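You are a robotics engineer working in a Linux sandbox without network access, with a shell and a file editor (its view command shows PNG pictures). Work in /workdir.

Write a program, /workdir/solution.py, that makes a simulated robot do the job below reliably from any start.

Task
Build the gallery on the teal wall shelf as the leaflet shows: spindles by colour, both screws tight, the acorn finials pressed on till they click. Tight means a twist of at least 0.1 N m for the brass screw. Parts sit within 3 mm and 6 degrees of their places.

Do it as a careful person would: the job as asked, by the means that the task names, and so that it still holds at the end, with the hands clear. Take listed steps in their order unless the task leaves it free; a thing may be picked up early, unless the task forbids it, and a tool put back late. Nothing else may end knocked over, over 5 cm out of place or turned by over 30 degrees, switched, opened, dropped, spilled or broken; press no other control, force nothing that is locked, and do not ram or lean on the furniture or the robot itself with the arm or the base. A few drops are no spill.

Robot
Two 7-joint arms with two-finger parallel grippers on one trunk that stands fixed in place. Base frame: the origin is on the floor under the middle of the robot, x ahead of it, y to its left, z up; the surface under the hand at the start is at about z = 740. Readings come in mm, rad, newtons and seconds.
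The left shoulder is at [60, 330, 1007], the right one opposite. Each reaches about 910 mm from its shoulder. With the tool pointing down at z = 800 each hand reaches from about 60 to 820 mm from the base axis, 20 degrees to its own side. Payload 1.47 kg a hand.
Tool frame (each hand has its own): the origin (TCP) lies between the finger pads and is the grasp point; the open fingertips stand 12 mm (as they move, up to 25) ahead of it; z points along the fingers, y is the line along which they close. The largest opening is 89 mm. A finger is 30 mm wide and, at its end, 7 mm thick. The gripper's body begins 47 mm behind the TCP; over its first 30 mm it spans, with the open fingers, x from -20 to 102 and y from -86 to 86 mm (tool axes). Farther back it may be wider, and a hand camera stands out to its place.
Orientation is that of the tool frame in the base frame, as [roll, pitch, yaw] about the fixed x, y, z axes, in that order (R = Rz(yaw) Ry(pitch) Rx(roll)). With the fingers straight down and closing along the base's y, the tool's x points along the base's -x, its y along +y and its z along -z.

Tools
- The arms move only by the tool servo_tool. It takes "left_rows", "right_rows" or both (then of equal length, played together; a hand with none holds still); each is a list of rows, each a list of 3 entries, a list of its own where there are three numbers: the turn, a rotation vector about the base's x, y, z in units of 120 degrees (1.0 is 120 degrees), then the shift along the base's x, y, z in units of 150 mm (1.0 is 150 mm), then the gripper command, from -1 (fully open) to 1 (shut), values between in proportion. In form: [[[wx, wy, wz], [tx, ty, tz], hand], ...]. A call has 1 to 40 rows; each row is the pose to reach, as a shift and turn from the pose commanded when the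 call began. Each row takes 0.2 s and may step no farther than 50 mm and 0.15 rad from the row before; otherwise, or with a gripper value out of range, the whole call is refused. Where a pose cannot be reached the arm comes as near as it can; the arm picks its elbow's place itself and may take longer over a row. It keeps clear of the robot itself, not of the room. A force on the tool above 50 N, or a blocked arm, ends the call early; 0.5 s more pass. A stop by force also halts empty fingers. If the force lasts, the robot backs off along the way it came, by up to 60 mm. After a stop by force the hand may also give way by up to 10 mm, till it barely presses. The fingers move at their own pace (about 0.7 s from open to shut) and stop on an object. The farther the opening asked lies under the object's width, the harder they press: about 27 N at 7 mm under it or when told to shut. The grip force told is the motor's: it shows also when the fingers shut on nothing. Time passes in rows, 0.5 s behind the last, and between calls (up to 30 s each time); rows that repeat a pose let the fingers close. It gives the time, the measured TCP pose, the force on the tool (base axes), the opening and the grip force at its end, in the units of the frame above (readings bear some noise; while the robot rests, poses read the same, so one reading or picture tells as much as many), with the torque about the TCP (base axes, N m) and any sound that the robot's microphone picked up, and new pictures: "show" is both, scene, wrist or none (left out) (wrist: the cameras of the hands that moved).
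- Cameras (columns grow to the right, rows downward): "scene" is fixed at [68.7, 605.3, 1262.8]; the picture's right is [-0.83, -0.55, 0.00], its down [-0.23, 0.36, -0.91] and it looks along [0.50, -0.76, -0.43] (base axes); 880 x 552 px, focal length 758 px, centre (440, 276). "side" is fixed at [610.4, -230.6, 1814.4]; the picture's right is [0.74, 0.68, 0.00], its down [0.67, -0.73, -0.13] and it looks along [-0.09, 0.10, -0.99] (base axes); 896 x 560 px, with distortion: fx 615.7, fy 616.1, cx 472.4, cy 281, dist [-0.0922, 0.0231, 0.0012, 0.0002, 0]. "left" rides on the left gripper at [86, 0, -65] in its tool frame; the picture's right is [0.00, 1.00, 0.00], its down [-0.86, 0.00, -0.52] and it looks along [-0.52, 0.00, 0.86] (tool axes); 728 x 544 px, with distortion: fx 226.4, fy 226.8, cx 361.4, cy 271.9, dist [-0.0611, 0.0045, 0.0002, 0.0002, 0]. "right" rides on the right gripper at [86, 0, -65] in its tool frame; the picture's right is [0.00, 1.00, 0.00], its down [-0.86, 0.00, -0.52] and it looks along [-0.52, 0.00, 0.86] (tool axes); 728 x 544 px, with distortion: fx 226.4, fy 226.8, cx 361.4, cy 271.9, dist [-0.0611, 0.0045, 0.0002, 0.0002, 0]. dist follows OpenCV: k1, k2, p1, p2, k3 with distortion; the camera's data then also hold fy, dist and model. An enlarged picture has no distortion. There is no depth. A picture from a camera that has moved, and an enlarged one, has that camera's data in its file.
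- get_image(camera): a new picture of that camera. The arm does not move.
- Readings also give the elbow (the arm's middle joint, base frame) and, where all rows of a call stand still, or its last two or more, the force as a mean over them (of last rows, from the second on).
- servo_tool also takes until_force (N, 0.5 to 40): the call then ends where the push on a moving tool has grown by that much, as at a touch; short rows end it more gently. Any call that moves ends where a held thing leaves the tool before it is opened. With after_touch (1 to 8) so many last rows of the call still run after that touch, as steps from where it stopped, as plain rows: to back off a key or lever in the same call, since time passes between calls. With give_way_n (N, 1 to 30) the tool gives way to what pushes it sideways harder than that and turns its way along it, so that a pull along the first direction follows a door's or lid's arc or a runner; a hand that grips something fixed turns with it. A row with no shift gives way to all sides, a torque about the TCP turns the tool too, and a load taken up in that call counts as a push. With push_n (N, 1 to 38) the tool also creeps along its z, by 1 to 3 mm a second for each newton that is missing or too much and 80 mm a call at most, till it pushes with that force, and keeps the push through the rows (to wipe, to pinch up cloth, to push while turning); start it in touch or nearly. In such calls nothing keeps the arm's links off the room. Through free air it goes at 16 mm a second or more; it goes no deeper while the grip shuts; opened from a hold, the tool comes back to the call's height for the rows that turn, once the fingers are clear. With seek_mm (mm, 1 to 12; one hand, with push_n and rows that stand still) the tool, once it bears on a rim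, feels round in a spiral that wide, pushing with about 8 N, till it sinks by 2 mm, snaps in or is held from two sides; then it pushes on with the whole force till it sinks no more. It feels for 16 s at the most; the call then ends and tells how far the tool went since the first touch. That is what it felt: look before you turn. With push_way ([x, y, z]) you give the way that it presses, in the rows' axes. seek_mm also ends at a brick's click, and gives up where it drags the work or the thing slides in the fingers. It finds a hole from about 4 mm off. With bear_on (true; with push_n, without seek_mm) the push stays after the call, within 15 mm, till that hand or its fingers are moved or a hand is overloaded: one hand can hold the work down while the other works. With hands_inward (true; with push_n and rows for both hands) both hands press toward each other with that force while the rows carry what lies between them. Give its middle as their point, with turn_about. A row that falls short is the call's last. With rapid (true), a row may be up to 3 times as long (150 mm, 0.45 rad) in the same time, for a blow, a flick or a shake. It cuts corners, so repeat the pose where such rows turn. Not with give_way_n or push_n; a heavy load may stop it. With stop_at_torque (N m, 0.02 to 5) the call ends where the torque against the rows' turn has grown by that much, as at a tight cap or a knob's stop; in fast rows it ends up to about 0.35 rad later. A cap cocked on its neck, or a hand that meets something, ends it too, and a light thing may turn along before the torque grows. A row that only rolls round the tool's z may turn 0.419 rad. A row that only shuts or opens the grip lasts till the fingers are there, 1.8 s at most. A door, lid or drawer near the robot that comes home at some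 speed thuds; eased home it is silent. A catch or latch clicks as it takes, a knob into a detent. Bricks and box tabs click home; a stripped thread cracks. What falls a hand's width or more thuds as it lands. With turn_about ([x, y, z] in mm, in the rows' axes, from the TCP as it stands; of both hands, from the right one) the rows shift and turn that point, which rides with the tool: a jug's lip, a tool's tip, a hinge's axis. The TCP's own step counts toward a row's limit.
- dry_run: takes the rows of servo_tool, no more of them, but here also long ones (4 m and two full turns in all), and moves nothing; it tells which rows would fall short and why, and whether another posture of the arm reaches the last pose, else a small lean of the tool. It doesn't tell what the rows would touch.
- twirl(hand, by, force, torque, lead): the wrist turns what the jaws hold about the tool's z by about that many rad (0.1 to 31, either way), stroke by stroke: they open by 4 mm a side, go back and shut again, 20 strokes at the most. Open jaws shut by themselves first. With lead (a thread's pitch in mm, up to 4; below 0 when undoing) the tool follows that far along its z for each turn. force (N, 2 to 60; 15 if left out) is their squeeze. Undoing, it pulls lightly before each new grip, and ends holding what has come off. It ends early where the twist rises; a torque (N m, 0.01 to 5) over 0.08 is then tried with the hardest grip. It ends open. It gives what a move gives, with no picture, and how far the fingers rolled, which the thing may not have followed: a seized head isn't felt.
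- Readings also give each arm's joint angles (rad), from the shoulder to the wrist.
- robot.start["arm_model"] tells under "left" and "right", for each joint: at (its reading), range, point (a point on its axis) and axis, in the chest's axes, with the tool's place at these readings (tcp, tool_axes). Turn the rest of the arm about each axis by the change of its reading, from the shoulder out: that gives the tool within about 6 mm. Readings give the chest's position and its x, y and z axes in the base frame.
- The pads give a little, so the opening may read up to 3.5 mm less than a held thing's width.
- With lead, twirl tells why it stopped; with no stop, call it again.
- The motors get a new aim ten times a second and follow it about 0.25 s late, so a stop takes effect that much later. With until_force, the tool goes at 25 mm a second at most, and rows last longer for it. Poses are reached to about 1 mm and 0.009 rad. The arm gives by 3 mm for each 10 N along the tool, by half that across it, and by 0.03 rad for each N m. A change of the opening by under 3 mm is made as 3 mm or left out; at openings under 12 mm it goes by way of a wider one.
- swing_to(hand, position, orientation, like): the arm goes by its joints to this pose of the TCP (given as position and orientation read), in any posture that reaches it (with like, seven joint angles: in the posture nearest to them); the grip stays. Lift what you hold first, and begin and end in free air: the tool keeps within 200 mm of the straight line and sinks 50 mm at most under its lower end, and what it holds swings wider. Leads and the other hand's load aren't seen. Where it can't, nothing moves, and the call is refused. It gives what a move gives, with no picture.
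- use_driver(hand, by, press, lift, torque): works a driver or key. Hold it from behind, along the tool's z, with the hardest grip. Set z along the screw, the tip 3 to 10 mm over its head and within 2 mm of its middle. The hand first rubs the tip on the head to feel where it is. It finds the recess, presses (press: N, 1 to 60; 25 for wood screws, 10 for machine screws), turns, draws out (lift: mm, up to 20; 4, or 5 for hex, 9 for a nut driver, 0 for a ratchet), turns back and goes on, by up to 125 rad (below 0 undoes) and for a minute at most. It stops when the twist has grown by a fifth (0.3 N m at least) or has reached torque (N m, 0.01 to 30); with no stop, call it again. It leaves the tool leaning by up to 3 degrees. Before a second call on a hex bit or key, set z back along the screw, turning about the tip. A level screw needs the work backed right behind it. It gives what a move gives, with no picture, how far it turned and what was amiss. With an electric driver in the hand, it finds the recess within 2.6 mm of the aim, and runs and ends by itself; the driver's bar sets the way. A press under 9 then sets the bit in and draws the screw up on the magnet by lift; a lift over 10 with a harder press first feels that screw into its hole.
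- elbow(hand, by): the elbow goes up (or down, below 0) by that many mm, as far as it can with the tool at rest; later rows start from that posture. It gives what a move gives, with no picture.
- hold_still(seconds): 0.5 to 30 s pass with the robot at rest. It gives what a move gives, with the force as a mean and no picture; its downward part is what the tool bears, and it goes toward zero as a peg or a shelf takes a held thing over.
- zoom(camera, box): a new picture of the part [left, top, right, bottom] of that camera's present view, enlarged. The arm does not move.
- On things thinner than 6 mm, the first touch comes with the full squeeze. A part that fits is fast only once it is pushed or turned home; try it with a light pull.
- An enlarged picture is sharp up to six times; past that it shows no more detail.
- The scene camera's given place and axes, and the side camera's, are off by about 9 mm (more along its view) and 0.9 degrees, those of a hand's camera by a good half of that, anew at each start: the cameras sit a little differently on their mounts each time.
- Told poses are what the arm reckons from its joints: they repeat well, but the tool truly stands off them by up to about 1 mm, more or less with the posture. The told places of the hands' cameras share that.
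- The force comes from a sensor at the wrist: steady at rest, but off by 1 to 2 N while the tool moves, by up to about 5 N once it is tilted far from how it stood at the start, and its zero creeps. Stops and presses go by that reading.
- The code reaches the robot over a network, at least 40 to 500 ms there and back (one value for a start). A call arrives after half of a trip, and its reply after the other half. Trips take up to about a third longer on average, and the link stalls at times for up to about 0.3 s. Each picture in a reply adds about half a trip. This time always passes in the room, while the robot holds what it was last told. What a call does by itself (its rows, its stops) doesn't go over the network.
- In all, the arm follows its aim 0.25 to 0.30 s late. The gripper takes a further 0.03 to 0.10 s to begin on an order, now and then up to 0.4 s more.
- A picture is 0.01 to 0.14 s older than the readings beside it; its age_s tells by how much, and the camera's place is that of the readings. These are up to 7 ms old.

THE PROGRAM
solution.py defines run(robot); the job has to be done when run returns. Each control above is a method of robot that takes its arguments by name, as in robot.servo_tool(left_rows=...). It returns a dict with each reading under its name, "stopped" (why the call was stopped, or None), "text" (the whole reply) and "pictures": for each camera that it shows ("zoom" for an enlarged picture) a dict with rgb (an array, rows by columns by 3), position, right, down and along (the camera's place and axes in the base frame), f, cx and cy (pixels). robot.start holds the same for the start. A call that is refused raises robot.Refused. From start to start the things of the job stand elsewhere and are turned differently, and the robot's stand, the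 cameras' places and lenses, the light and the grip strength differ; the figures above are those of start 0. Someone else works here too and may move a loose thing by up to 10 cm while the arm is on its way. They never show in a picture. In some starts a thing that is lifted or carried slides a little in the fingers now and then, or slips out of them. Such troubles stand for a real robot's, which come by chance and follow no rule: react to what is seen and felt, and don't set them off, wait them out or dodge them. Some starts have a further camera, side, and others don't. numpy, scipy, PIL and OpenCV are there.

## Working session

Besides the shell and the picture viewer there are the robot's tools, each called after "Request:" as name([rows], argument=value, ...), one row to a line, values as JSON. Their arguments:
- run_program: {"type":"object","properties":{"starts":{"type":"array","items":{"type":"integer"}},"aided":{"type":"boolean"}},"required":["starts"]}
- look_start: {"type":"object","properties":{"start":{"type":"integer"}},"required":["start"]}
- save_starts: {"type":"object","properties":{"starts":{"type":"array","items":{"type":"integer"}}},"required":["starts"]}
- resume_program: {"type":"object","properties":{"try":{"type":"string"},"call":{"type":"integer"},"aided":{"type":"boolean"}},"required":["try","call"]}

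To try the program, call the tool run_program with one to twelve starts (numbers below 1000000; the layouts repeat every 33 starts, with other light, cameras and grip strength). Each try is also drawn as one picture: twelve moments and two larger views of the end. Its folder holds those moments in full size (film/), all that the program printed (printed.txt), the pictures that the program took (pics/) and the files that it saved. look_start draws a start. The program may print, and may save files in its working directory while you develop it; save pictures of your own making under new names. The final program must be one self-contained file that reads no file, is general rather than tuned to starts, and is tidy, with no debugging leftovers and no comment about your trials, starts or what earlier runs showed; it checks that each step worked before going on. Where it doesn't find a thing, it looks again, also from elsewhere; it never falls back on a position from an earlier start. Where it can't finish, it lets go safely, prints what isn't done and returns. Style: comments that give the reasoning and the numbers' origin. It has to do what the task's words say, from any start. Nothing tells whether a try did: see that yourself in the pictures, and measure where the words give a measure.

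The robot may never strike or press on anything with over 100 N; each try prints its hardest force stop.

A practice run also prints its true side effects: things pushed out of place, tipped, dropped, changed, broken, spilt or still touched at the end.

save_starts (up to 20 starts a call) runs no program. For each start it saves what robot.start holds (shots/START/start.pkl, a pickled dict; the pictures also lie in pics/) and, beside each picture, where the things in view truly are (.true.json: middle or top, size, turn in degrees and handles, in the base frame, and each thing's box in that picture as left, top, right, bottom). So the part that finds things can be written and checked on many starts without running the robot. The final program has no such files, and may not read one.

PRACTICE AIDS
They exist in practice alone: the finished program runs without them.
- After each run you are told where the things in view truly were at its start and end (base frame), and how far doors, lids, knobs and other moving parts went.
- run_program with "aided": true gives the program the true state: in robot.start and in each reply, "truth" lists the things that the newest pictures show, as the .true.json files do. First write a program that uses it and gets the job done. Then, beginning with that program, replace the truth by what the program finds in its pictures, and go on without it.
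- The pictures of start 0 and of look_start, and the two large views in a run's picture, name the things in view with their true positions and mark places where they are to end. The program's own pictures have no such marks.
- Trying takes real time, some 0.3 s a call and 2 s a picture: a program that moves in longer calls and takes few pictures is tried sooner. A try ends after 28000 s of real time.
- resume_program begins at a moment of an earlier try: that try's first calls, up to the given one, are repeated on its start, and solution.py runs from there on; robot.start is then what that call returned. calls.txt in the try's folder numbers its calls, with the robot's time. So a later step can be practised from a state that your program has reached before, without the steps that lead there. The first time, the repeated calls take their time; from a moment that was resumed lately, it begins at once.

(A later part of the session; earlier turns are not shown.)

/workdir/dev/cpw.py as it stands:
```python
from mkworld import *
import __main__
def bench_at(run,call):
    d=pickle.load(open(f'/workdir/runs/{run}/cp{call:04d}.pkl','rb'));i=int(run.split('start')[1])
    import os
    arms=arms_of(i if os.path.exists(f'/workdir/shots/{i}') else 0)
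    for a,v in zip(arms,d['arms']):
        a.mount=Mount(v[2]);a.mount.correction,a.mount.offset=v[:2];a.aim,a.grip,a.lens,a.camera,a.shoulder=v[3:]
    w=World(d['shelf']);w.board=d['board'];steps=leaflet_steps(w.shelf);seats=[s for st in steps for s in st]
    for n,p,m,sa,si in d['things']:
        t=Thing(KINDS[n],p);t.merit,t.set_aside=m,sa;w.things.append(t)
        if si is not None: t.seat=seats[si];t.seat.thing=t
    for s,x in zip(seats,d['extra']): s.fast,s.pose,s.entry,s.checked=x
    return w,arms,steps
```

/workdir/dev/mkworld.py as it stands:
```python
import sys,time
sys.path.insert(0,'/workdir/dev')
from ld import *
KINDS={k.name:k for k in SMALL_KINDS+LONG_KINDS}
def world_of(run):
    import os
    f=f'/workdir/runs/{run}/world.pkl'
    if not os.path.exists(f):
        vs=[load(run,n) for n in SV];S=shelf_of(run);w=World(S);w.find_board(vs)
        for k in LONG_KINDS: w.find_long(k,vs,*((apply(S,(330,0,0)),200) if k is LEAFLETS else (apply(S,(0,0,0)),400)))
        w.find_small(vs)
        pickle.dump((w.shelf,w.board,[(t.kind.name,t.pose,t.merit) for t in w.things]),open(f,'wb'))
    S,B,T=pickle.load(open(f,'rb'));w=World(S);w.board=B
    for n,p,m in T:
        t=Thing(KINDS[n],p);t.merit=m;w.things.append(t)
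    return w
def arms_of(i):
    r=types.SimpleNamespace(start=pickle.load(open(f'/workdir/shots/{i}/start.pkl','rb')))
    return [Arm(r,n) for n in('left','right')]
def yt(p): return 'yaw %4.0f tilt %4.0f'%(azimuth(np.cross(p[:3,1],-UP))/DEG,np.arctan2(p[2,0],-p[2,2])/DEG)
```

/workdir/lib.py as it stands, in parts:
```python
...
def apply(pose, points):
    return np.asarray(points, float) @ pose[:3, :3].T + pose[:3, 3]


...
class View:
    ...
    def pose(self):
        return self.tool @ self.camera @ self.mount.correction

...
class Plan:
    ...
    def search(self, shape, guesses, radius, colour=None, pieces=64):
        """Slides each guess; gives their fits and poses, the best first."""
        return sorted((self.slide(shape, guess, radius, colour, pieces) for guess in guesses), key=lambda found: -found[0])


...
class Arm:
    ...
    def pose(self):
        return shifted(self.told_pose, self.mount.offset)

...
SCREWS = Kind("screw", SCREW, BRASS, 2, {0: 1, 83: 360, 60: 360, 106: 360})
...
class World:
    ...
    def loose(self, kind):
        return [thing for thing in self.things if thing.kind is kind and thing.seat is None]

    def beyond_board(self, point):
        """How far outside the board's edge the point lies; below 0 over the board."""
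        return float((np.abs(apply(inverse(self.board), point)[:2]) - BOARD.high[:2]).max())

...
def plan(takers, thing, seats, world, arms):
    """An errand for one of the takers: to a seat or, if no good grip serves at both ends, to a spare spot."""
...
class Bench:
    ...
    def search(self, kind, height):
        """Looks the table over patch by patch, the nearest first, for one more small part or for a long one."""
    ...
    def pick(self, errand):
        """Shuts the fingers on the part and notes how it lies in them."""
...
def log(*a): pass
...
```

Request:
run_program(starts=[34,51,40,43,35,36,37,38,39,41,42,46], aided=true)

```text
start 34: the program ran to its end; ended at 1838 s after 1090 calls; force stops 0; side effects: none; picture: runs/026_start34/film.png
truly, at the start (base frame, mm): china ferrule middle [575.0, -248.0, 756.0], turned 139.0 degrees; blue spindle middle [615.0, 317.0, 796.0], turned -90.0 degrees; china ferrule middle [847.0, -62.0, 756.0], turned -176.0 degrees; orange spindle middle [685.0, 347.0, 796.0], turned -90.0 degrees; china ferrule middle [596.0, -304.0, 756.0], turned -143.0 degrees; yellow spindle middle [615.0, 372.0, 796.0], turned -90.0 degrees; china ferrule middle [539.0, -44.0, 756.0], turned 21.0 degrees; orange spindle middle [615.0, 262.0, 796.0], turned -90.0 degrees; china ferrule middle [711.0, -374.0, 756.0], turned 144.0 degrees; blue spindle middle [685.0, 292.0, 796.0], turned -90.0 degrees; oak gallery rail middle [595.0, 22.0, 757.0], turned -90.0 degrees; square post middle [633.0, 92.0, 791.0], turned -108.0 degrees; square post middle [728.0, 354.0, 791.0], turned 164.0 degrees; brass screw middle [647.0, -207.0, 753.0], turned 43.0 degrees; acorn finial middle [659.0, -360.0, 759.0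], turned -113.0 degrees; brass screw middle [666.0, -250.0, 753.0], turned -61.0 degrees
truly, at the end (base frame, mm): china ferrule middle [710.0, -22.0, 773.0], turned -25.0 degrees; blue spindle middle [710.0, 110.0, 800.0], turned -105.0 degrees; china ferrule middle [710.0, 110.0, 773.0], turned -153.0 degrees; orange spindle middle [710.0, -22.0, 800.0], turned -105.0 degrees; china ferrule middle [709.0, -67.0, 773.0], turned -40.0 degrees; yellow spindle middle [710.0, 22.0, 800.0], turned -175.0 degrees; china ferrule middle [709.0, 66.0, 773.0], turned 163.0 degrees; orange spindle middle [710.0, 66.0, 800.0], turned -142.0 degrees; china ferrule middle [709.0, 22.0, 773.0], turned -168.0 degrees; blue spindle middle [709.0, -66.0, 800.0], turned -165.0 degrees; oak gallery rail middle [709.0, 22.0, 847.0], turned -90.0 degrees; square post middle [710.0, 157.0, 796.0], turned 177.0 degrees; square post middle [709.0, -113.0, 796.0], turned 87.0 degrees; brass screw middle [710.0, 157.0, 845.0], turned -41.0 degrees; acorn finial middle [710.0, 157.0, 870.0], turned 90.0 degrees; brass screw middle [709.0, -113.0, 845.0], turned -110.0 degrees
Setback: the ferrule is not under the fingers
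Setback: the right hand did not arrive: out of reach
Setback: the left hand did not arrive: out of reach
Setback: the right hand did not arrive: stopped in row 2 (right hand): the arm was blocked; the commanded pose is now the measured one
Setback: the screw is not where it was
Setback: the screw does not go in
Setback: the right hand did not arrive: stopped in row 3 (right hand): the arm was blocked; the commanded pose is now the measured one
The gallery is built.

start 51: the program ran to its end; ended at 2152 s after 1369 calls; force stops 0; side effects: none; picture: runs/026_start51/film.png
truly, at the start (base frame, mm): china ferrule middle [629.0, -344.0, 756.0], turned 151.0 degrees; blue spindle middle [615.0, 167.0, 796.0], turned -90.0 degrees; china ferrule middle [535.0, -205.0, 756.0], turned 89.0 degrees; orange spindle middle [685.0, 197.0, 796.0], turned -90.0 degrees; china ferrule middle [529.0, -152.0, 756.0], turned 101.0 degrees; yellow spindle middle [615.0, 222.0, 796.0], turned -90.0 degrees; china ferrule middle [655.0, -480.0, 756.0], turned 26.0 degrees; orange spindle middle [615.0, 112.0, 796.0], turned -90.0 degrees; china ferrule middle [638.0, -407.0, 756.0], turned -93.0 degrees; blue spindle middle [685.0, 142.0, 796.0], turned -90.0 degrees; oak gallery rail middle [618.0, -145.0, 757.0], turned 88.0 degrees; square post middle [580.0, 170.0, 791.0], turned -5.0 degrees; square post middle [790.0, 68.0, 791.0], turned -155.0 degrees; brass screw middle [755.0, -374.0, 753.0], turned -109.0 degrees; acorn finial middle [696.0, -565.0, 750.0], turned 111.0 degrees; brass screw middle [755.0, -417.0, 753.0], turned 8.0 degrees
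truly, at the end (base frame, mm): china ferrule middle [709.0, -126.0, 773.0], turned -36.0 degrees; blue spindle middle [708.0, -214.0, 800.0], turned 165.0 degrees; china ferrule middle [709.0, -82.0, 773.0], turned -109.0 degrees; orange spindle middle [710.0, -82.0, 800.0], turned -106.0 degrees; china ferrule middle [708.0, -169.0, 773.0], turned 116.0 degrees; yellow spindle middle [709.0, -126.0, 800.0], turned -148.0 degrees; china ferrule middle [710.0, -38.0, 773.0], turned 142.0 degrees; orange spindle middle [708.0, -170.0, 800.0], turned -117.0 degrees; china ferrule middle [707.0, -214.0, 773.0], turned -62.0 degrees; blue spindle middle [710.0, -38.0, 800.0], turned -152.0 degrees; oak gallery rail middle [709.0, -126.0, 847.0], turned 89.0 degrees; square post middle [711.0, 9.0, 796.0], turned -2.0 degrees; square post middle [707.0, -261.0, 796.0], turned 176.0 degrees; brass screw middle [707.0, -261.0, 845.0], turned 120.0 degrees; acorn finial middle [711.0, 9.0, 870.0], turned 89.0 degrees; brass screw middle [711.0, 9.0, 845.0], turned 96.0 degrees
Setback: the screwdriver does not get a screw tight
Setback: the screwdriver does not get a screw tight
The gallery is built.

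start 40: the program ran to its end; ended at 1468 s after 858 calls; force stops 0; side effects: none; picture: runs/026_start40/film.png
truly, at the start (base frame, mm): china ferrule middle [482.0, -503.0, 756.0], turned -170.0 degrees; blue spindle middle [565.0, 167.0, 796.0], turned -90.0 degrees; china ferrule middle [524.0, -302.0, 756.0], turned -138.0 degrees; orange spindle middle [635.0, 197.0, 796.0], turned -90.0 degrees; china ferrule middle [670.0, -563.0, 747.0], turned 108.0 degrees; yellow spindle middle [565.0, 222.0, 796.0], turned -90.0 degrees; china ferrule middle [795.0, -204.0, 756.0], turned -53.0 degrees; orange spindle middle [565.0, 112.0, 796.0], turned -90.0 degrees; china ferrule middle [500.0, -420.0, 756.0], turned 141.0 degrees; blue spindle middle [635.0, 142.0, 796.0], turned -90.0 degrees; oak gallery rail middle [561.0, -96.0, 757.0], turned -104.0 degrees; square post middle [500.0, 133.0, 791.0], turned 44.0 degrees; square post middle [718.0, 297.0, 782.0], turned 45.0 degrees; brass screw middle [728.0, -352.0, 753.0], turned -85.0 degrees; acorn finial middle [640.0, -479.0, 759.0], turned 170.0 degrees; brass screw middle [722.0, -424.0, 753.0], turned -37.0 degrees
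truly, at the end (base frame, mm): china ferrule middle [660.0, -126.0, 773.0], turned -110.0 degrees; blue spindle middle [661.0, -39.0, 800.0], turned 62.0 degrees; china ferrule middle [659.0, -215.0, 773.0], turned -139.0 degrees; orange spindle middle [661.0, -83.0, 800.0], turned -153.0 degrees; china ferrule middle [660.0, -83.0, 773.0], turned 18.0 degrees; yellow spindle middle [660.0, -127.0, 800.0], turned 140.0 degrees; china ferrule middle [661.0, -39.0, 773.0], turned 49.0 degrees; orange spindle middle [660.0, -171.0, 800.0], turned -75.0 degrees; china ferrule middle [660.0, -171.0, 773.0], turned -85.0 degrees; blue spindle middle [660.0, -215.0, 800.0], turned 133.0 degrees; oak gallery rail middle [660.0, -128.0, 847.0], turned 89.0 degrees; square post middle [661.0, 8.0, 796.0], turned -94.0 degrees; square post middle [659.0, -262.0, 796.0], turned -4.0 degrees; brass screw middle [659.0, -262.0, 845.0], turned -146.0 degrees; acorn finial middle [662.0, 7.0, 870.0], turned 59.0 degrees; brass screw middle [661.0, 8.0, 845.0], turned 111.0 degrees
Setback: the ferrule is not under the fingers
The gallery is built.

start 43: the program ran to its end; ended at 1688 s after 904 calls; force stops 0; side effects: none; picture: runs/026_start43/film.png
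truly, at the start (base frame, mm): china ferrule middle [479.0, -416.0, 756.0], turned -128.0 degrees; blue spindle middle [565.0, 217.0, 796.0], turned -90.0 degrees; china ferrule middle [586.0, -74.0, 756.0], turned 48.0 degrees; orange spindle middle [635.0, 247.0, 796.0], turned -90.0 degrees; china ferrule middle [568.0, -512.0, 747.0], turned 141.0 degrees; yellow spindle middle [565.0, 272.0, 796.0], turned -90.0 degrees; china ferrule middle [643.0, -508.0, 747.0], turned 128.0 degrees; orange spindle middle [565.0, 162.0, 796.0], turned -90.0 degrees; china ferrule middle [498.0, -485.0, 752.0], turned 123.0 degrees; blue spindle middle [635.0, 192.0, 796.0], turned -90.0 degrees; oak gallery rail middle [545.0, -78.0, 757.0], turned -90.0 degrees; square post middle [675.0, 353.0, 782.0], turned -33.0 degrees; square post middle [633.0, 139.0, 791.0], turned -121.0 degrees; brass screw middle [592.0, -250.0, 753.0], turned 168.0 degrees; acorn finial middle [660.0, -384.0, 759.0], turned -131.0 degrees; brass screw middle [608.0, -293.0, 753.0], turned -31.0 degrees
truly, at the end (base frame, mm): china ferrule middle [660.0, -78.0, 773.0], turned 29.0 degrees; blue spindle middle [660.0, 10.0, 800.0], turned -75.0 degrees; china ferrule middle [660.0, -34.0, 773.0], turned -10.0 degrees; orange spindle middle [660.0, -122.0, 800.0], turned -127.0 degrees; china ferrule middle [660.0, -122.0, 773.0], turned 35.0 degrees; yellow spindle middle [660.0, -78.0, 800.0], turned -154.0 degrees; china ferrule middle [659.0, -165.0, 773.0], turned -34.0 degrees; orange spindle middle [660.0, -34.0, 800.0], turned -124.0 degrees; china ferrule middle [660.0, 10.0, 773.0], turned -77.0 degrees; blue spindle middle [660.0, -166.0, 800.0], turned 147.0 degrees; oak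 gallery rail middle [659.0, -78.0, 847.0], turned 90.0 degrees; square post middle [660.0, -213.0, 796.0], turned -3.0 degrees; square post middle [660.0, 57.0, 796.0], turned 178.0 degrees; brass screw middle [660.0, 57.0, 845.0], turned 55.0 degrees; acorn finial middle [659.0, -213.0, 870.0], turned 149.0 degrees; brass screw middle [660.0, -213.0, 845.0], turned 78.0 degrees
Setback: the ferrule is not under the fingers
Setback: a part has slipped out of the right hand
The gallery is built.

start 35: the program ran to its end; ended at 1662 s after 922 calls; force stops 0; side effects: none; picture: runs/026_start35/film.png
truly, at the start (base frame, mm): china ferrule middle [628.0, -266.0, 756.0], turned -175.0 degrees; blue spindle middle [565.0, 317.0, 796.0], turned -90.0 degrees; china ferrule middle [454.0, -25.0, 750.0], turned 82.0 degrees; orange spindle middle [635.0, 347.0, 796.0], turned -90.0 degrees; china ferrule middle [644.0, -354.0, 756.0], turned -155.0 degrees; yellow spindle middle [565.0, 372.0, 796.0], turned -90.0 degrees; china ferrule middle [628.0, -201.0, 756.0], turned -155.0 degrees; orange spindle middle [565.0, 262.0, 796.0], turned -90.0 degrees; china ferrule middle [547.0, -408.0, 747.0], turned 6.0 degrees; blue spindle middle [635.0, 292.0, 796.0], turned -90.0 degrees; oak gallery rail middle [473.0, 168.0, 757.0], turned -91.0 degrees; square post middle [603.0, 110.0, 791.0], turned 5.0 degrees; square post middle [655.0, 255.0, 791.0], turned -173.0 degrees; brass screw middle [592.0, -109.0, 753.0], turned 69.0 degrees; acorn finial middle [586.0, -303.0, 759.0], turned -156.0 degrees; brass screw middle [631.0, -158.0, 753.0], turned 37.0 degrees
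truly, at the end (base frame, mm): china ferrule middle [659.0, -65.0, 773.0], turned -97.0 degrees; blue spindle middle [660.0, 110.0, 800.0], turned -121.0 degrees; china ferrule middle [660.0, 110.0, 773.0], turned -165.0 degrees; orange spindle middle [659.0, -22.0, 800.0], turned -106.0 degrees; china ferrule middle [659.0, 22.0, 773.0], turned -21.0 degrees; yellow spindle middle [659.0, 22.0, 800.0], turned 161.0 degrees; china ferrule middle [659.0, 66.0, 773.0], turned 40.0 degrees; orange spindle middle [659.0, 66.0, 800.0], turned -21.0 degrees; china ferrule middle [659.0, -22.0, 773.0], turned 180.0 degrees; blue spindle middle [659.0, -66.0, 800.0], turned -154.0 degrees; oak gallery rail middle [659.0, 22.0, 847.0], turned -90.0 degrees; square post middle [660.0, 157.0, 796.0], turned -4.0 degrees; square post middle [658.0, -113.0, 796.0], turned -94.0 degrees; brass screw middle [660.0, 157.0, 845.0], turned 169.0 degrees; acorn finial middle [659.0, 157.0, 870.0], turned 89.0 degrees; brass screw middle [658.0, -113.0, 845.0], turned 83.0 degrees
Setback: the finial is not under the fingers
Setback: the finial is not where it was
The gallery is built.

start 36: the program ran to its end; ended at 1772 s after 862 calls; force stops 0; side effects: none; picture: runs/026_start36/film.png
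truly, at the start (base frame, mm): china ferrule middle [571.0, -373.0, 756.0], turned 161.0 degrees; blue spindle middle [515.0, 317.0, 796.0], turned -90.0 degrees; china ferrule middle [458.0, -398.0, 747.0], turned 12.0 degrees; orange spindle middle [585.0, 347.0, 796.0], turned -90.0 degrees; china ferrule middle [441.0, -61.0, 756.0], turned -88.0 degrees; yellow spindle middle [515.0, 372.0, 796.0], turned -90.0 degrees; china ferrule middle [425.0, 31.0, 756.0], turned 83.0 degrees; orange spindle middle [515.0, 262.0, 796.0], turned -90.0 degrees; china ferrule middle [448.0, -144.0, 756.0], turned -2.0 degrees; blue spindle middle [585.0, 292.0, 796.0], turned -90.0 degrees; oak gallery rail middle [526.0, 52.0, 757.0], turned 97.0 degrees; square post middle [700.0, 382.0, 791.0], turned 77.0 degrees; square post middle [550.0, 448.0, 782.0], turned -178.0 degrees; brass screw middle [664.0, -176.0, 753.0], turned -2.0 degrees; acorn finial middle [549.0, -312.0, 759.0], turned -60.0 degrees; brass screw middle [582.0, -235.0, 753.0], turned -85.0 degrees
truly, at the end (base frame, mm): china ferrule middle [610.0, 22.0, 773.0], turned -130.0 degrees; blue spindle middle [609.0, -66.0, 800.0], turned -160.0 degrees; china ferrule middle [609.0, -66.0, 773.0], turned -165.0 degrees; orange spindle middle [609.0, 66.0, 800.0], turned 128.0 degrees; china ferrule middle [610.0, -22.0, 773.0], turned 138.0 degrees; yellow spindle middle [609.0, 22.0, 800.0], turned -131.0 degrees; china ferrule middle [610.0, 66.0, 773.0], turned -67.0 degrees; orange spindle middle [609.0, -22.0, 800.0], turned 146.0 degrees; china ferrule middle [609.0, 110.0, 773.0], turned -18.0 degrees; blue spindle middle [609.0, 110.0, 800.0], turned 63.0 degrees; oak gallery rail middle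 [609.0, 22.0, 847.0], turned 90.0 degrees; square post middle [609.0, -113.0, 796.0], turned 88.0 degrees; square post middle [609.0, 157.0, 796.0], turned 178.0 degrees; brass screw middle [609.0, 157.0, 845.0], turned -179.0 degrees; acorn finial middle [609.0, -113.0, 870.0], turned 166.0 degrees; brass screw middle [609.0, -113.0, 845.0], turned 123.0 degrees
The gallery is built.

start 37: the program ran to its end; ended at 1333 s after 835 calls; force stops 0; side effects: none; picture: runs/026_start37/film.png
truly, at the start (base frame, mm): china ferrule middle [557.0, -37.0, 756.0], turned -27.0 degrees; blue spindle middle [515.0, 317.0, 796.0], turned -90.0 degrees; china ferrule middle [432.0, -36.0, 756.0], turned 126.0 degrees; orange spindle middle [585.0, 347.0, 796.0], turned -90.0 degrees; china ferrule middle [442.0, -415.0, 747.0], turned -4.0 degrees; yellow spindle middle [515.0, 372.0, 796.0], turned -90.0 degrees; china ferrule middle [434.0, -142.0, 756.0], turned -98.0 degrees; orange spindle middle [515.0, 262.0, 796.0], turned -90.0 degrees; china ferrule middle [536.0, -127.0, 756.0], turned 178.0 degrees; blue spindle middle [585.0, 292.0, 796.0], turned -90.0 degrees; oak gallery rail middle [495.0, 22.0, 757.0], turned -90.0 degrees; square post middle [559.0, 226.0, 791.0], turned 166.0 degrees; square post middle [718.0, 386.0, 791.0], turned 82.0 degrees; brass screw middle [658.0, -189.0, 753.0], turned -18.0 degrees; acorn finial middle [626.0, -364.0, 759.0], turned 105.0 degrees; brass screw middle [588.0, -206.0, 753.0], turned -110.0 degrees
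truly, at the end (base frame, mm): china ferrule middle [610.0, 111.0, 773.0], turned -116.0 degrees; blue spindle middle [609.0, -66.0, 800.0], turned -151.0 degrees; china ferrule middle [610.0, 66.0, 773.0], turned -55.0 degrees; orange spindle middle [610.0, 66.0, 800.0], turned 109.0 degrees; china ferrule middle [609.0, -66.0, 773.0], turned -149.0 degrees; yellow spindle middle [610.0, 22.0, 800.0], turned -102.0 degrees; china ferrule middle [610.0, 22.0, 773.0], turned 123.0 degrees; orange spindle middle [609.0, -22.0, 800.0], turned -146.0 degrees; china ferrule middle [609.0, -22.0, 773.0], turned -61.0 degrees; blue spindle middle [610.0, 110.0, 800.0], turned 117.0 degrees; oak gallery rail middle [610.0, 22.0, 847.0], turned -90.0 degrees; square post middle [610.0, 157.0, 796.0], turned -94.0 degrees; square post middle [609.0, -113.0, 796.0], turned -4.0 degrees; brass screw middle [610.0, 157.0, 845.0], turned 158.0 degrees; acorn finial middle [609.0, -113.0, 870.0], turned -176.0 degrees; brass screw middle [609.0, -113.0, 845.0], turned 79.0 degrees
Setback: the finial is not in its seat
The gallery is built.

start 38: the program ran to its end; ended at 1561 s after 919 calls; force stops 0; side effects: none; picture: runs/026_start38/film.png
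truly, at the start (base frame, mm): china ferrule middle [390.0, -162.0, 756.0], turned 30.0 degrees; blue spindle middle [465.0, 217.0, 796.0], turned -90.0 degrees; china ferrule middle [372.0, -94.0, 756.0], turned -166.0 degrees; orange spindle middle [535.0, 247.0, 796.0], turned -90.0 degrees; china ferrule middle [458.0, -435.0, 756.0], turned -54.0 degrees; yellow spindle middle [465.0, 272.0, 796.0], turned -90.0 degrees; china ferrule middle [495.0, -19.0, 756.0], turned -24.0 degrees; orange spindle middle [465.0, 162.0, 796.0], turned -90.0 degrees; china ferrule middle [587.0, -515.0, 747.0], turned 121.0 degrees; blue spindle middle [535.0, 192.0, 796.0], turned -90.0 degrees; oak gallery rail middle [445.0, -78.0, 757.0], turned -90.0 degrees; square post middle [565.0, 155.0, 791.0], turned -61.0 degrees; square post middle [474.0, 110.0, 791.0], turned 68.0 degrees; brass screw middle [526.0, -350.0, 753.0], turned -90.0 degrees; acorn finial middle [492.0, -512.0, 750.0], turned 83.0 degrees; brass screw middle [628.0, -381.0, 753.0], turned -107.0 degrees
truly, at the end (base frame, mm): china ferrule middle [560.0, -35.0, 773.0], turned 18.0 degrees; blue spindle middle [559.0, -167.0, 800.0], turned 66.0 degrees; china ferrule middle [560.0, 8.0, 773.0], turned -163.0 degrees; orange spindle middle [560.0, -35.0, 800.0], turned -130.0 degrees; china ferrule middle [559.0, -79.0, 773.0], turned 156.0 degrees; yellow spindle middle [560.0, -79.0, 800.0], turned -122.0 degrees; china ferrule middle [559.0, -123.0, 773.0], turned -86.0 degrees; orange spindle middle [559.0, -123.0, 800.0], turned -175.0 degrees; china ferrule middle [559.0, -168.0, 773.0], turned 161.0 degrees; blue spindle middle [560.0, 9.0, 800.0], turned 162.0 degrees; oak gallery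 rail middle [560.0, -79.0, 847.0], turned -90.0 degrees; square post middle [559.0, -214.0, 796.0], turned -3.0 degrees; square post middle [560.0, 56.0, 796.0], turned -3.0 degrees; brass screw middle [560.0, 56.0, 845.0], turned 151.0 degrees; acorn finial middle [559.0, -214.0, 870.0], turned -165.0 degrees; brass screw middle [559.0, -214.0, 845.0], turned -157.0 degrees
The gallery is built.

start 39: the program ran to its end; ended at 1617 s after 913 calls; force stops 0; side effects: none; picture: runs/026_start39/film.png
truly, at the start (base frame, mm): china ferrule middle [486.0, 41.0, 756.0], turned -83.0 degrees; blue spindle middle [565.0, 367.0, 796.0], turned -90.0 degrees; china ferrule middle [453.0, 84.0, 747.0], turned -60.0 degrees; orange spindle middle [635.0, 397.0, 796.0], turned -90.0 degrees; china ferrule middle [484.0, -219.0, 756.0], turned 113.0 degrees; yellow spindle middle [565.0, 422.0, 796.0], turned -90.0 degrees; china ferrule middle [546.0, -365.0, 747.0], turned -174.0 degrees; orange spindle middle [565.0, 312.0, 796.0], turned -90.0 degrees; china ferrule middle [478.0, -164.0, 756.0], turned -163.0 degrees; blue spindle middle [635.0, 342.0, 796.0], turned -90.0 degrees; oak gallery rail middle [545.0, 72.0, 757.0], turned -90.0 degrees; square post middle [632.0, 268.0, 791.0], turned -92.0 degrees; square post middle [508.0, 296.0, 791.0], turned 168.0 degrees; brass screw middle [604.0, -115.0, 753.0], turned -180.0 degrees; acorn finial middle [603.0, -346.0, 750.0], turned 51.0 degrees; brass screw middle [726.0, -219.0, 753.0], turned 100.0 degrees
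truly, at the end (base frame, mm): china ferrule middle [659.0, 118.0, 773.0], turned 54.0 degrees; blue spindle middle [660.0, 162.0, 800.0], turned 64.0 degrees; china ferrule middle [660.0, 162.0, 773.0], turned -164.0 degrees; orange spindle middle [659.0, 30.0, 800.0], turned -73.0 degrees; china ferrule middle [659.0, 74.0, 773.0], turned -175.0 degrees; yellow spindle middle [659.0, 74.0, 800.0], turned -117.0 degrees; china ferrule middle [659.0, 29.0, 773.0], turned 125.0 degrees; orange spindle middle [659.0, 118.0, 800.0], turned -49.0 degrees; china ferrule middle [658.0, -14.0, 773.0], turned -74.0 degrees; blue spindle middle [658.0, -14.0, 800.0], turned -47.0 degrees; oak gallery rail middle [659.0, 74.0, 847.0], turned -90.0 degrees; square post middle [660.0, 209.0, 796.0], turned -4.0 degrees; square post middle [658.0, -61.0, 796.0], turned -4.0 degrees; brass screw middle [658.0, -61.0, 845.0], turned -12.0 degrees; acorn finial middle [660.0, 209.0, 870.0], turned 36.0 degrees; brass screw middle [660.0, 209.0, 845.0], turned 153.0 degrees
Setback: the post is not seen in the fingers
Setback: a part has slipped out of the right hand
The gallery is built.

start 41: the program ran to its end; ended at 1757 s after 899 calls; force stops 0; side effects: none; picture: runs/026_start41/film.png
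truly, at the start (base frame, mm): china ferrule middle [422.0, -111.0, 756.0], turned -103.0 degrees; blue spindle middle [515.0, 317.0, 796.0], turned -90.0 degrees; china ferrule middle [640.0, -324.0, 756.0], turned 173.0 degrees; orange spindle middle [585.0, 347.0, 796.0], turned -90.0 degrees; china ferrule middle [406.0, -227.0, 750.0], turned -87.0 degrees; yellow spindle middle [515.0, 372.0, 796.0], turned -90.0 degrees; china ferrule middle [538.0, -115.0, 756.0], turned -134.0 degrees; orange spindle middle [515.0, 262.0, 796.0], turned -90.0 degrees; china ferrule middle [507.0, -257.0, 756.0], turned -15.0 degrees; blue spindle middle [585.0, 292.0, 796.0], turned -90.0 degrees; oak gallery rail middle [502.0, 74.0, 757.0], turned -96.0 degrees; square post middle [486.0, 453.0, 782.0], turned 71.0 degrees; square post middle [683.0, 397.0, 791.0], turned 84.0 degrees; brass screw middle [567.0, -154.0, 753.0], turned 99.0 degrees; acorn finial middle [562.0, -368.0, 759.0], turned 3.0 degrees; brass screw middle [653.0, -267.0, 753.0], turned -76.0 degrees
truly, at the end (base frame, mm): china ferrule middle [611.0, 66.0, 773.0], turned 144.0 degrees; blue spindle middle [609.0, -67.0, 800.0], turned -13.0 degrees; china ferrule middle [609.0, -66.0, 773.0], turned 160.0 degrees; orange spindle middle [610.0, 65.0, 800.0], turned 120.0 degrees; china ferrule middle [611.0, 110.0, 773.0], turned 59.0 degrees; yellow spindle middle [610.0, 22.0, 800.0], turned -106.0 degrees; china ferrule middle [610.0, 22.0, 773.0], turned -62.0 degrees; orange spindle middle [610.0, -23.0, 800.0], turned 84.0 degrees; china ferrule middle [610.0, -22.0, 773.0], turned -78.0 degrees; blue spindle middle [611.0, 109.0, 800.0], turned -122.0 degrees; oak gallery rail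 middle [610.0, 21.0, 847.0], turned 89.0 degrees; square post middle [611.0, 157.0, 796.0], turned 86.0 degrees; square post middle [609.0, -113.0, 796.0], turned -94.0 degrees; brass screw middle [611.0, 157.0, 845.0], turned 138.0 degrees; acorn finial middle [608.0, -114.0, 870.0], turned 165.0 degrees; brass screw middle [609.0, -113.0, 845.0], turned 119.0 degrees
The gallery is built.

start 42: the program ran to its end; ended at 1048 s after 556 calls; force stops 0; side effects: none; picture: runs/026_start42/film.png
truly, at the start (base frame, mm): china ferrule middle [444.0, -336.0, 752.0], turned 37.0 degrees; blue spindle middle [515.0, 367.0, 796.0], turned -90.0 degrees; china ferrule middle [534.0, -298.0, 756.0], turned -140.0 degrees; orange spindle middle [585.0, 397.0, 796.0], turned -90.0 degrees; china ferrule middle [673.0, -191.0, 756.0], turned 130.0 degrees; yellow spindle middle [515.0, 422.0, 796.0], turned -90.0 degrees; china ferrule middle [556.0, 63.0, 756.0], turned 77.0 degrees; orange spindle middle [515.0, 312.0, 796.0], turned -90.0 degrees; china ferrule middle [514.0, -15.0, 756.0], turned 134.0 degrees; blue spindle middle [585.0, 342.0, 796.0], turned -90.0 degrees; oak gallery rail middle [473.0, 86.0, 757.0], turned -90.0 degrees; square post middle [553.0, 459.0, 791.0], turned 13.0 degrees; square post middle [632.0, 288.0, 791.0], turned -136.0 degrees; brass screw middle [764.0, -161.0, 744.0], turned -157.0 degrees; acorn finial middle [605.0, -263.0, 763.0], turned -90.0 degrees; brass screw middle [620.0, -198.0, 762.0], turned -90.0 degrees
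truly, at the end (base frame, mm): china ferrule middle [609.0, 160.0, 773.0], turned -175.0 degrees; blue spindle middle [609.0, 159.0, 800.0], turned 175.0 degrees; china ferrule middle [609.0, -16.0, 773.0], turned -35.0 degrees; orange spindle middle [608.0, 115.0, 800.0], turned 131.0 degrees; china ferrule middle [609.0, 27.0, 773.0], turned -95.0 degrees; yellow spindle middle [609.0, 72.0, 800.0], turned 112.0 degrees; china ferrule middle [609.0, 116.0, 773.0], turned -41.0 degrees; orange spindle middle [609.0, 27.0, 800.0], turned 110.0 degrees; china ferrule middle [608.0, 72.0, 773.0], turned 41.0 degrees; blue spindle middle [609.0, -17.0, 800.0], turned -178.0 degrees; oak gallery rail middle [609.0, 71.0, 847.0], turned -90.0 degrees; square post middle [609.0, 207.0, 796.0], turned -90.0 degrees; square post middle [609.0, -63.0, 796.0], turned 180.0 degrees; brass screw middle [764.0, -161.0, 744.0], turned -157.0 degrees; acorn finial middle [605.0, -263.0, 763.0], turned -90.0 degrees; brass screw middle [609.0, -63.0, 851.0], turned -154.0 degrees
Setback: the ferrule is not under the fingers
Setback: the ferrule is not where it was
Setback: no grip on the screw has room
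Setback: no screw is found that can be gripped
Setback: no screw is found that can be gripped
Setback: no screw is found that can be gripped
Setback: no screw is found that can be gripped
Setback: no screw is found that can be gripped
Setback: no screw is found that can be gripped
Setback: no screw is found that can be gripped
Setback: no screw is found that can be gripped
Setback: no screw is found that can be gripped
Not done: put in the screws; run the screws down; tighten the screws with the screwdriver; put on the finials; press the finials till they click.

start 46: the program ran to its end; ended at 1570 s after 851 calls; force stops 0; side effects: none; picture: runs/026_start46/film.png
truly, at the start (base frame, mm): china ferrule middle [650.0, -273.0, 756.0], turned 22.0 degrees; blue spindle middle [515.0, 217.0, 796.0], turned -90.0 degrees; china ferrule middle [408.0, -53.0, 747.0], turned 61.0 degrees; orange spindle middle [585.0, 247.0, 796.0], turned -90.0 degrees; china ferrule middle [470.0, -147.0, 756.0], turned -20.0 degrees; yellow spindle middle [515.0, 272.0, 796.0], turned -90.0 degrees; china ferrule middle [557.0, -356.0, 756.0], turned 77.0 degrees; orange spindle middle [515.0, 162.0, 796.0], turned -90.0 degrees; china ferrule middle [555.0, -454.0, 756.0], turned 159.0 degrees; blue spindle middle [585.0, 192.0, 796.0], turned -90.0 degrees; oak gallery rail middle [517.0, -37.0, 757.0], turned 93.0 degrees; square post middle [731.0, 145.0, 791.0], turned -28.0 degrees; square post middle [679.0, 342.0, 782.0], turned 43.0 degrees; brass screw middle [578.0, -268.0, 753.0], turned 173.0 degrees; acorn finial middle [598.0, -520.0, 750.0], turned -101.0 degrees; brass screw middle [620.0, -348.0, 762.0], turned -90.0 degrees
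truly, at the end (base frame, mm): china ferrule middle [610.0, 10.0, 773.0], turned 22.0 degrees; blue spindle middle [609.0, -166.0, 800.0], turned 153.0 degrees; china ferrule middle [609.0, -34.0, 773.0], turned -85.0 degrees; orange spindle middle [609.0, -34.0, 800.0], turned -77.0 degrees; china ferrule middle [609.0, -78.0, 773.0], turned -105.0 degrees; yellow spindle middle [609.0, -78.0, 800.0], turned -134.0 degrees; china ferrule middle [609.0, -122.0, 773.0], turned 90.0 degrees; orange spindle middle [609.0, -122.0, 800.0], turned -112.0 degrees; china ferrule middle [608.0, -165.0, 773.0], turned -64.0 degrees; blue spindle middle [610.0, 10.0, 800.0], turned 178.0 degrees; oak gallery rail middle [609.0, -78.0, 847.0], turned 90.0 degrees; square post middle [608.0, -212.0, 796.0], turned -3.0 degrees; square post middle [610.0, 57.0, 796.0], turned 176.0 degrees; brass screw middle [610.0, 57.0, 845.0], turned 164.0 degrees; acorn finial middle [609.0, -213.0, 870.0], turned 55.0 degrees; brass screw middle [608.0, -212.0, 845.0], turned -11.0 degrees
Setback: the fingers did not get the screw
The gallery is built.
```

```bash
cd /workdir; rm -rf /tmp/src_026; cp -r src /tmp/src_026; grep -n "TROUBLE\|CHECKPOINT" runs/026_start42/log.txt | tail -28 | cut -c1-150; grep -n "screw" runs/026_start42/log.txt | grep "inspect\|plan\|second" | tail -8 | cut -c1-200
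```

```text
354:[313  607.6] CHECKPOINT 313 8 cpu 130
388:[340  655.3] CHECKPOINT 340 9 cpu 137
421:[366  706.6] CHECKPOINT 366 10 cpu 146
455:[393  758.0] CHECKPOINT 393 11 cpu 153
489:[420  805.0] CHECKPOINT 420 12 cpu 159
508:[433  822.2] CHECKPOINT 433 12 cpu 160
541:[459  867.6] CHECKPOINT 459 13 cpu 165
584:[495  934.2] CHECKPOINT 495 14 cpu 173
601:[510  957.1] TROUBLE no grip on the screw has room 
602:[510  957.1] CHECKPOINT 510 14 cpu 180
607:[515  965.0] TROUBLE no screw is found that can be gripped 
608:[515  965.0] CHECKPOINT 515 14 cpu 184
613:[520  974.2] TROUBLE no screw is found that can be gripped 
614:[520  974.2] CHECKPOINT 520 14 cpu 189
619:[525  983.0] TROUBLE no screw is found that can be gripped 
620:[525  983.0] CHECKPOINT 525 14 cpu 193
625:[530  991.8] TROUBLE no screw is found that can be gripped 
626:[530  991.8] CHECKPOINT 530 14 cpu 197
631:[535 1000.6] TROUBLE no screw is found that can be gripped 
632:[535 1000.6] CHECKPOINT 535 14 cpu 201
637:[540 1009.9] TROUBLE no screw is found that can be gripped 
638:[540 1009.9] CHECKPOINT 540 14 cpu 206
643:[545 1019.2] TROUBLE no screw is found that can be gripped 
644:[545 1019.2] CHECKPOINT 545 14 cpu 211
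649:[550 1028.4] TROUBLE no screw is found that can be gripped 
650:[550 1028.4] CHECKPOINT 550 14 cpu 216
655:[555 1038.8] TROUBLE no screw is found that can be gripped 
656:[555 1038.8] CHECKPOINT 555 14 cpu 221
612:[520  974.2] second look screw [ 764.29 -161.87  740.03] 2.3 -> screw [ 764.78 -161.86  740.05] [0.05 0.99 0.1 ] 4.3 [ 1.   81.61  0.78]
618:[525  983.0] second look screw [ 764.26 -161.84  740.04] 1.8 -> screw [ 764.69 -161.88  740.06] [0.05 0.99 0.1 ] 4.4 [ 1.   81.5   0.83]
624:[530  991.8] second look screw [ 764.24 -161.72  740.05] 1.7 -> screw [ 764.9  -161.76  740.07] [0.05 0.99 0.1 ] 4.5 [ 1.   83.65  0.83]
630:[535 1000.6] second look screw [ 763.98 -161.98  740.06] 2.0 -> screw [ 764.34 -161.94  740.08] [0.05 0.99 0.1 ] 4.8 [ 1.   83.91  0.91]
636:[540 1009.9] second look screw [ 764.31 -162.18  740.08] 2.3 -> screw [ 764.85 -162.24  740.09] [0.05 0.99 0.1 ] 4.6 [ 1.   83.19  0.86]
642:[545 1019.2] second look screw [ 764.37 -162.07  740.09] 2.2 -> screw [ 764.95 -162.04  740.1 ] [0.05 0.99 0.1 ] 4.7 [ 1.   82.33  0.88]
648:[550 1028.4] second look screw [ 764.92 -161.98  740.1 ] 3.0 -> screw [ 764.67 -161.86  740.11] [0.06 0.99 0.1 ] 4.7 [ 1.   82.43  0.9 ]
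654:[555 1038.8] second look screw [ 764.89 -162.16  740.11] 2.5 -> screw [ 764.44 -162.13  740.12] [0.06 0.99 0.1 ] 4.7 [ 1.   84.09  0.87]
```

View /workdir/runs/026_start42/film.png

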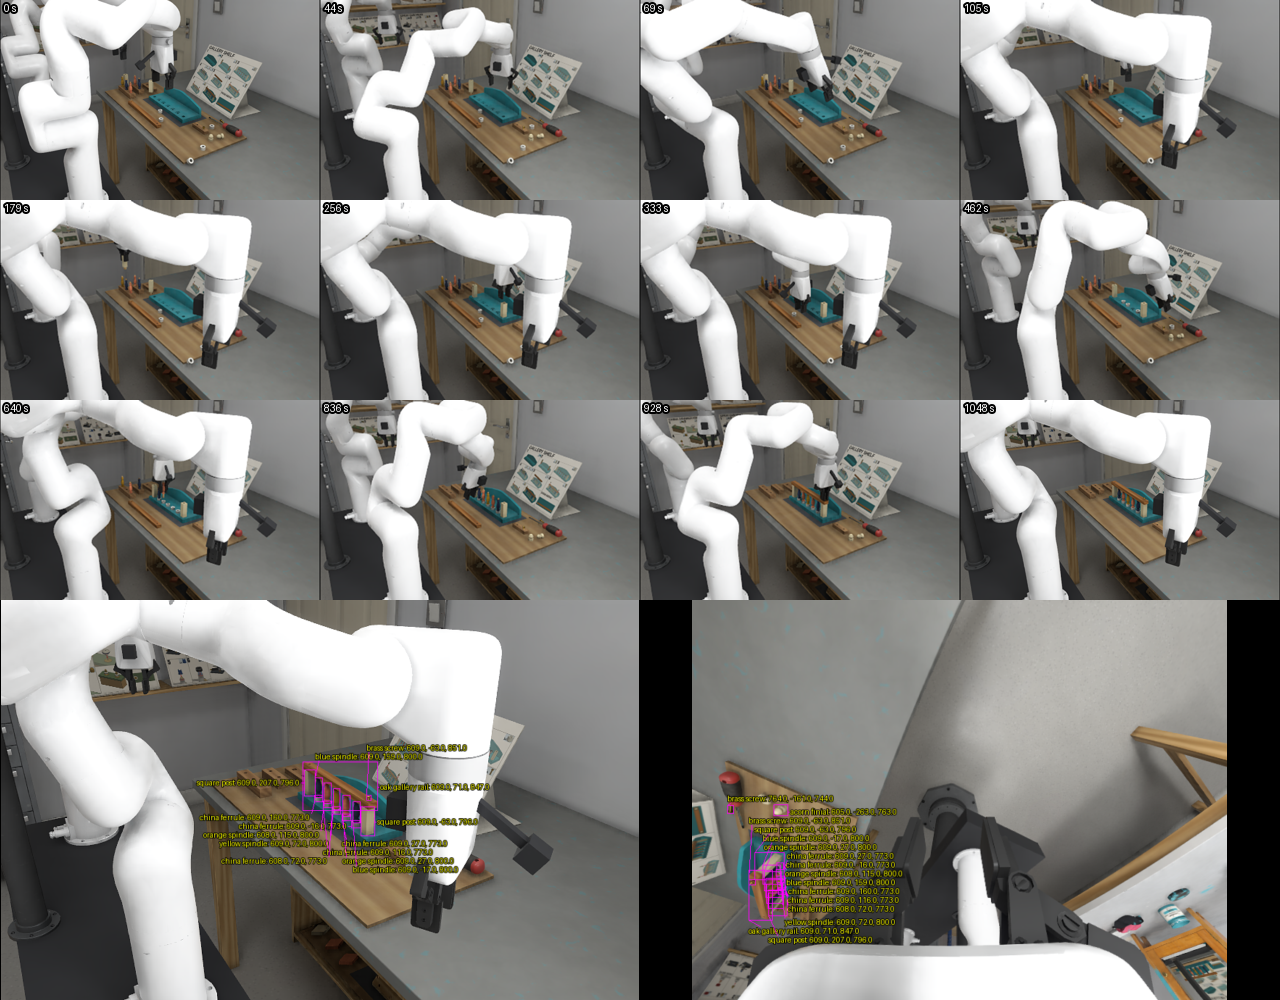

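```bash
cd /workdir; sed -n '584,606p' runs/026_start42/log.txt | sed 's/ q \[.*//' | cut -c1-200; cd dev; cat t_why.py; cat > t_a.py <<'E'
from cpw import *
from t_why import why
for c in (495,510):
    w,arms,steps=bench_at('026_start42',c)
    s=w.loose(SCREWS)[0];print(c,'table',w.table,w.board_top,'screw',s.middle,s.pose[:3,2],apply(s.pose,s.shape.points)[:,2].min(),'beyond',w.beyond_board(s.middle))
    seats=[x for x in steps[4] if x.thing is None]
    e=plan(arms,s,seats,w,arms);print(e and (e.cost,e.pick[:3,3],e.seat.pose[:3,3],type(e.hold)))
E
python3 t_a.py
```

```text
[495  934.2] CHECKPOINT 495 14 cpu 173
[496  937.6]    r servo_tool 1  p [608.5 -65.4 918.5] yaw -90 tilt -1 w 19.6 0.0 F [ 0.6 -0.6 -0.5] T [ 0.06  0.1  -0.02]
[497  941.0]    r servo_tool 13  p [ 710.1 -159.   918.6] yaw -0 tilt 19 w 19.6 0.1 F [ 1.1 -0.4 -0.7] T [0.03 0.13 0.01]
[498  942.3]    r servo_tool 2  p [ 710.3 -159.2  868.5] yaw 0 tilt 19 w 19.6 0.0 F [ 0.5 -0.5 -0.5] T [0.04 0.05 0.01]
[500  943.6] view 119 right f 396
[502  945.5] view 120 right f 1256
[502  945.5] second look finial [ 646.43 -273.1   759.03] 4.3 -> finial [ 646.66 -272.81  759.04] [-0.94  0.34 -0.08] 5.1 [  0.92 185.12   0.84]
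[504  947.6] view 121 right f 1334
[504  947.6] second look screw [ 765.34 -162.43  744.4 ] 0.8 -> screw [ 764.47 -162.24  744.42] [0.06 0.99 0.12] 2.7 [ 0.81 95.36  0.82]
[506  951.0] view 122 right f 1338
[506  951.0] second look screw [ 764.47 -162.24  744.42] 2.7 -> screw [ 764.5  -162.24  744.4 ] [0.06 0.99 0.12] 2.5 [ 0.79 94.02  0.81]
[506  951.0] inspect screw [ 764.5  -162.24  744.4 ] [0.06 0.99 0.12] [ 0.79 94.02  0.81] moved [-0.39 -0.28 -0.  ]
[506  951.0] plan right EndHold 6.5 [ 770.51 -162.57  769.05] yaw -3 tilt 15 39.0 -> [478.56   7.72 751.78] yaw 30 tilt 15
[507  954.2]    r servo_tool 1  p [ 710.3 -159.3  868.8] yaw -0 tilt 19 w 39.6 0.2 F [ 0.6 -0.9 -0.7] T [0.1  0.05 0.02]
[508  955.8]    r servo_tool 3  p [ 770.  -162.8  792.7] yaw -3 tilt 15 w 39.6 0.1 F [ 0.5 -0.7 -0.5] T [0.07 0.06 0.  ]
[510  957.1] view 123 right f 1339
[510  957.1] approach [ 763.09 -161.6   740.02] [0.03 0.99 0.1 ] 0.9224766992618082 5.0988836916646605
[510  957.1] TROUBLE no grip on the screw has room 
[510  957.1] CHECKPOINT 510 14 cpu 180
[511  961.7]    r servo_tool 3  p [ 708.3 -158.1  854.4] yaw -0 tilt 19 w 39.6 0.1 F [ 1.4 -0.3 -0.5] T [0.03 0.18 0.01]
[513  963.1] view 124 right f 413
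[515  965.0] view 125 right f 1336
[515  965.0] second look screw [ 764.2  -162.01  740.02] 2.2 -> screw [ 764.82 -162.02  740.03] [0.05 0.99 0.1 ] 4.4 [ 1.   83.98  0.81]
from mkworld import *
def built(w,upto):
    for step in leaflet_steps(w.shelf)[:upto]:
        for s in step:
            l=w.loose(s.kind)
            if l: t=l[0];s.thing=t;t.seat=s;t.pose=s.pose
def why(w,arms,t,seats,holds):
    S=w.solids(t);shape=t.shape
    for arm in arms:
      for hold in holds:
        for lean in hold.leans(t.pose):
            picks=ways_to_hold(arm,hold,shape,[t.pose],lean,0.3,arm.joints)
            places=ways_to_hold(arm,hold,shape,[s.pose for s in seats],lean,0.1)
            if not picks: continue
            c,g=hold.grips(lean)
            op=hold.width+5;P,G=hand_points(op);best=(-99,)
            for _,base,_ in picks[:4]:
                for j,gg in enumerate(g[::3]):
                    D=(widened(S.near(t.middle,250),1)+t.solids).distances(apply(base@gg,P))-G
                    a,b=np.unravel_index(D.argmin(),D.shape)
                    best=max(best,(round(D.min(),1),3*j,int(a),tuple(P[b].round())))
            high=(fingertip_height(places[0][1]@g,hold.width)>seats[places[0][2]].floor+1.3) if places else np.zeros(len(g),bool)
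            r=best_pick(arm,t,hold.width,c[high],g[high],picks,S) if high.any() else (None,None,None)
            print(arm.name,type(hold).__name__,'lean',round(lean/DEG),'picks',len(picks),'places',len(places),'high',high.sum(),len(g),'room',best,'pick',r[0],'place',None if r[1] is None else best_place(arm,seats,hold.width,r[1],places,S)[0])
if __name__=='__main__':
    w=world_of('009_start15');arms=arms_of(15)
    t=min(w.loose(SCREWS),key=lambda t:np.linalg.norm((t.middle-w.shelf[:3,3])[:2]-(47,-276)));print(apply(inverse(w.shelf),t.middle),w.shelf[:3,:3].T@t.pose[:3,2])
    for o in w.things: print(o.kind.name,apply(inverse(w.shelf),o.middle).round(),o.pose[:3,2].round(2))
    built(w,4)
    for sp in spare_seats(w,t): why(w,arms[1:],t,sp,HOLDS[SCREW])
    f=min(w.loose(FINIALS),key=lambda t:np.linalg.norm((t.middle-w.shelf[:3,3])[:2]-(59,-356)))
    built(w,5);seats=leaflet_steps(w.shelf)[5]
    e=plan(arms,f,seats,w);f.pose=e.seat.pose;print(f.pose)
    why(w,arms,f,seats,HOLDS[FINIAL][:1])
495 table 740.0626811363471 749.0626811363471 screw [ 764.89 -161.96  744.41] [0.04 0.99 0.12] 740.0207033549054 beyond 14.777523929704444
(np.float64(6.72996755059975), array([ 770.9 , -162.22,  769.05]), array([478.56,   7.72, 751.78]), <class 'lib.EndHold'>)
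510 table 740.0626811363471 749.0626811363471 screw [ 763.09 -161.6   740.02] [0.03 0.99 0.1 ] 735.8565648399413 beyond 12.9785122441682
None
```

```bash
cd /workdir; cat > /tmp/g.py <<'E'
import re,glob,sys
import numpy as np
for f in sorted(glob.glob('runs/%s_*/log.txt'%sys.argv[1])):
    z=None
    for l in open(f):
        m=re.search(r'\] (inspect [a-z ]*|approach )\[([^\]]*)\]',l)
        if m:
            v=np.array(m.group(2).split(),float)
            if m.group(1)=='approach ' and abs(v[2]-z[2])>2: print(f[5:16],l[:14],kind,z,'->',v,l.split(']')[-1].strip()[:5])
            if m.group(1)!='approach ': kind=m.group(1)[8:]
            z=v
E
python3 /tmp/g.py 024; python3 /tmp/g.py 026; for s in 34 51 40 43 35 37 39 42 46; do echo == $s; grep "TROUBLE" runs/026_start$s/log.txt | head -7 | cut -c1-120; done
```

```text
024_start0/ [873 1450.4] a finial  [ 586.67 -517.35  758.94] -> [ 585.94 -514.45  755.14] 1.0 5
024_start10 [1285 2253.9]  finial  [ 714.56 -314.57  760.87] -> [ 714.31 -315.6   756.75] 0.908
024_start10 [1338 2399.9]  finial  [514.46 -10.06 760.85] -> [512.72 -10.87 756.89] 0.962
024_start11 [950 1867.5] a finial  [ 627.94 -519.17  758.85] -> [ 629.93 -517.5   754.91] 0.982
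024_start14 [ 85  170.7] a post  [619.16 310.37 791.85] -> [620.9  311.6  787.92] 0.914
026_start39 [891 1579.0] a finial  [508.75  -3.16 759.08] -> [510.67  -4.55 755.18] 0.990
026_start42 [510  957.1] a screw  [ 764.5  -162.24  744.4 ] -> [ 763.09 -161.6   740.02] 0.922
== 34
[196  348.0] TROUBLE the ferrule is not under the fingers 
[228  410.3] TROUBLE the right hand did not arrive: out of reach 
[507  916.7] TROUBLE the left hand did not arrive: out of reach 
[609 1050.7] TROUBLE the right hand did not arrive: stopped in row 2 (right hand): the arm was blocked; the commanded po
[616 1059.5] TROUBLE the screw is not where it was 
[680 1150.4] TROUBLE the screw does not go in 
[1059 1784.5] TROUBLE the right hand did not arrive: stopped in row 3 (right hand): the arm was blocked; the commanded p
== 51
[988 1581.3] TROUBLE the screwdriver does not get a screw tight 
[1181 1871.5] TROUBLE the screwdriver does not get a screw tight 
== 40
[165  321.7] TROUBLE the ferrule is not under the fingers 
== 43
[141  285.4] TROUBLE the ferrule is not under the fingers 
[876 1632.7] TROUBLE a part has slipped out of the right hand 
== 35
[871 1562.9] TROUBLE the finial is not under the fingers 
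[877 1576.9] TROUBLE the finial is not where it was 
== 37
[781 1232.4] TROUBLE the finial is not in its seat 
== 39
[101  200.5] TROUBLE the post is not seen in the fingers 
[496  865.4] TROUBLE a part has slipped out of the right hand 
== 42
[163  320.6] TROUBLE the ferrule is not under the fingers 
[201  402.4] TROUBLE the ferrule is not where it was 
[510  957.1] TROUBLE no grip on the screw has room 
[515  965.0] TROUBLE no screw is found that can be gripped 
[520  974.2] TROUBLE no screw is found that can be gripped 
[525  983.0] TROUBLE no screw is found that can be gripped 
[530  991.8] TROUBLE no screw is found that can be gripped 
== 46
[485  892.6] TROUBLE the fingers did not get the screw 
```

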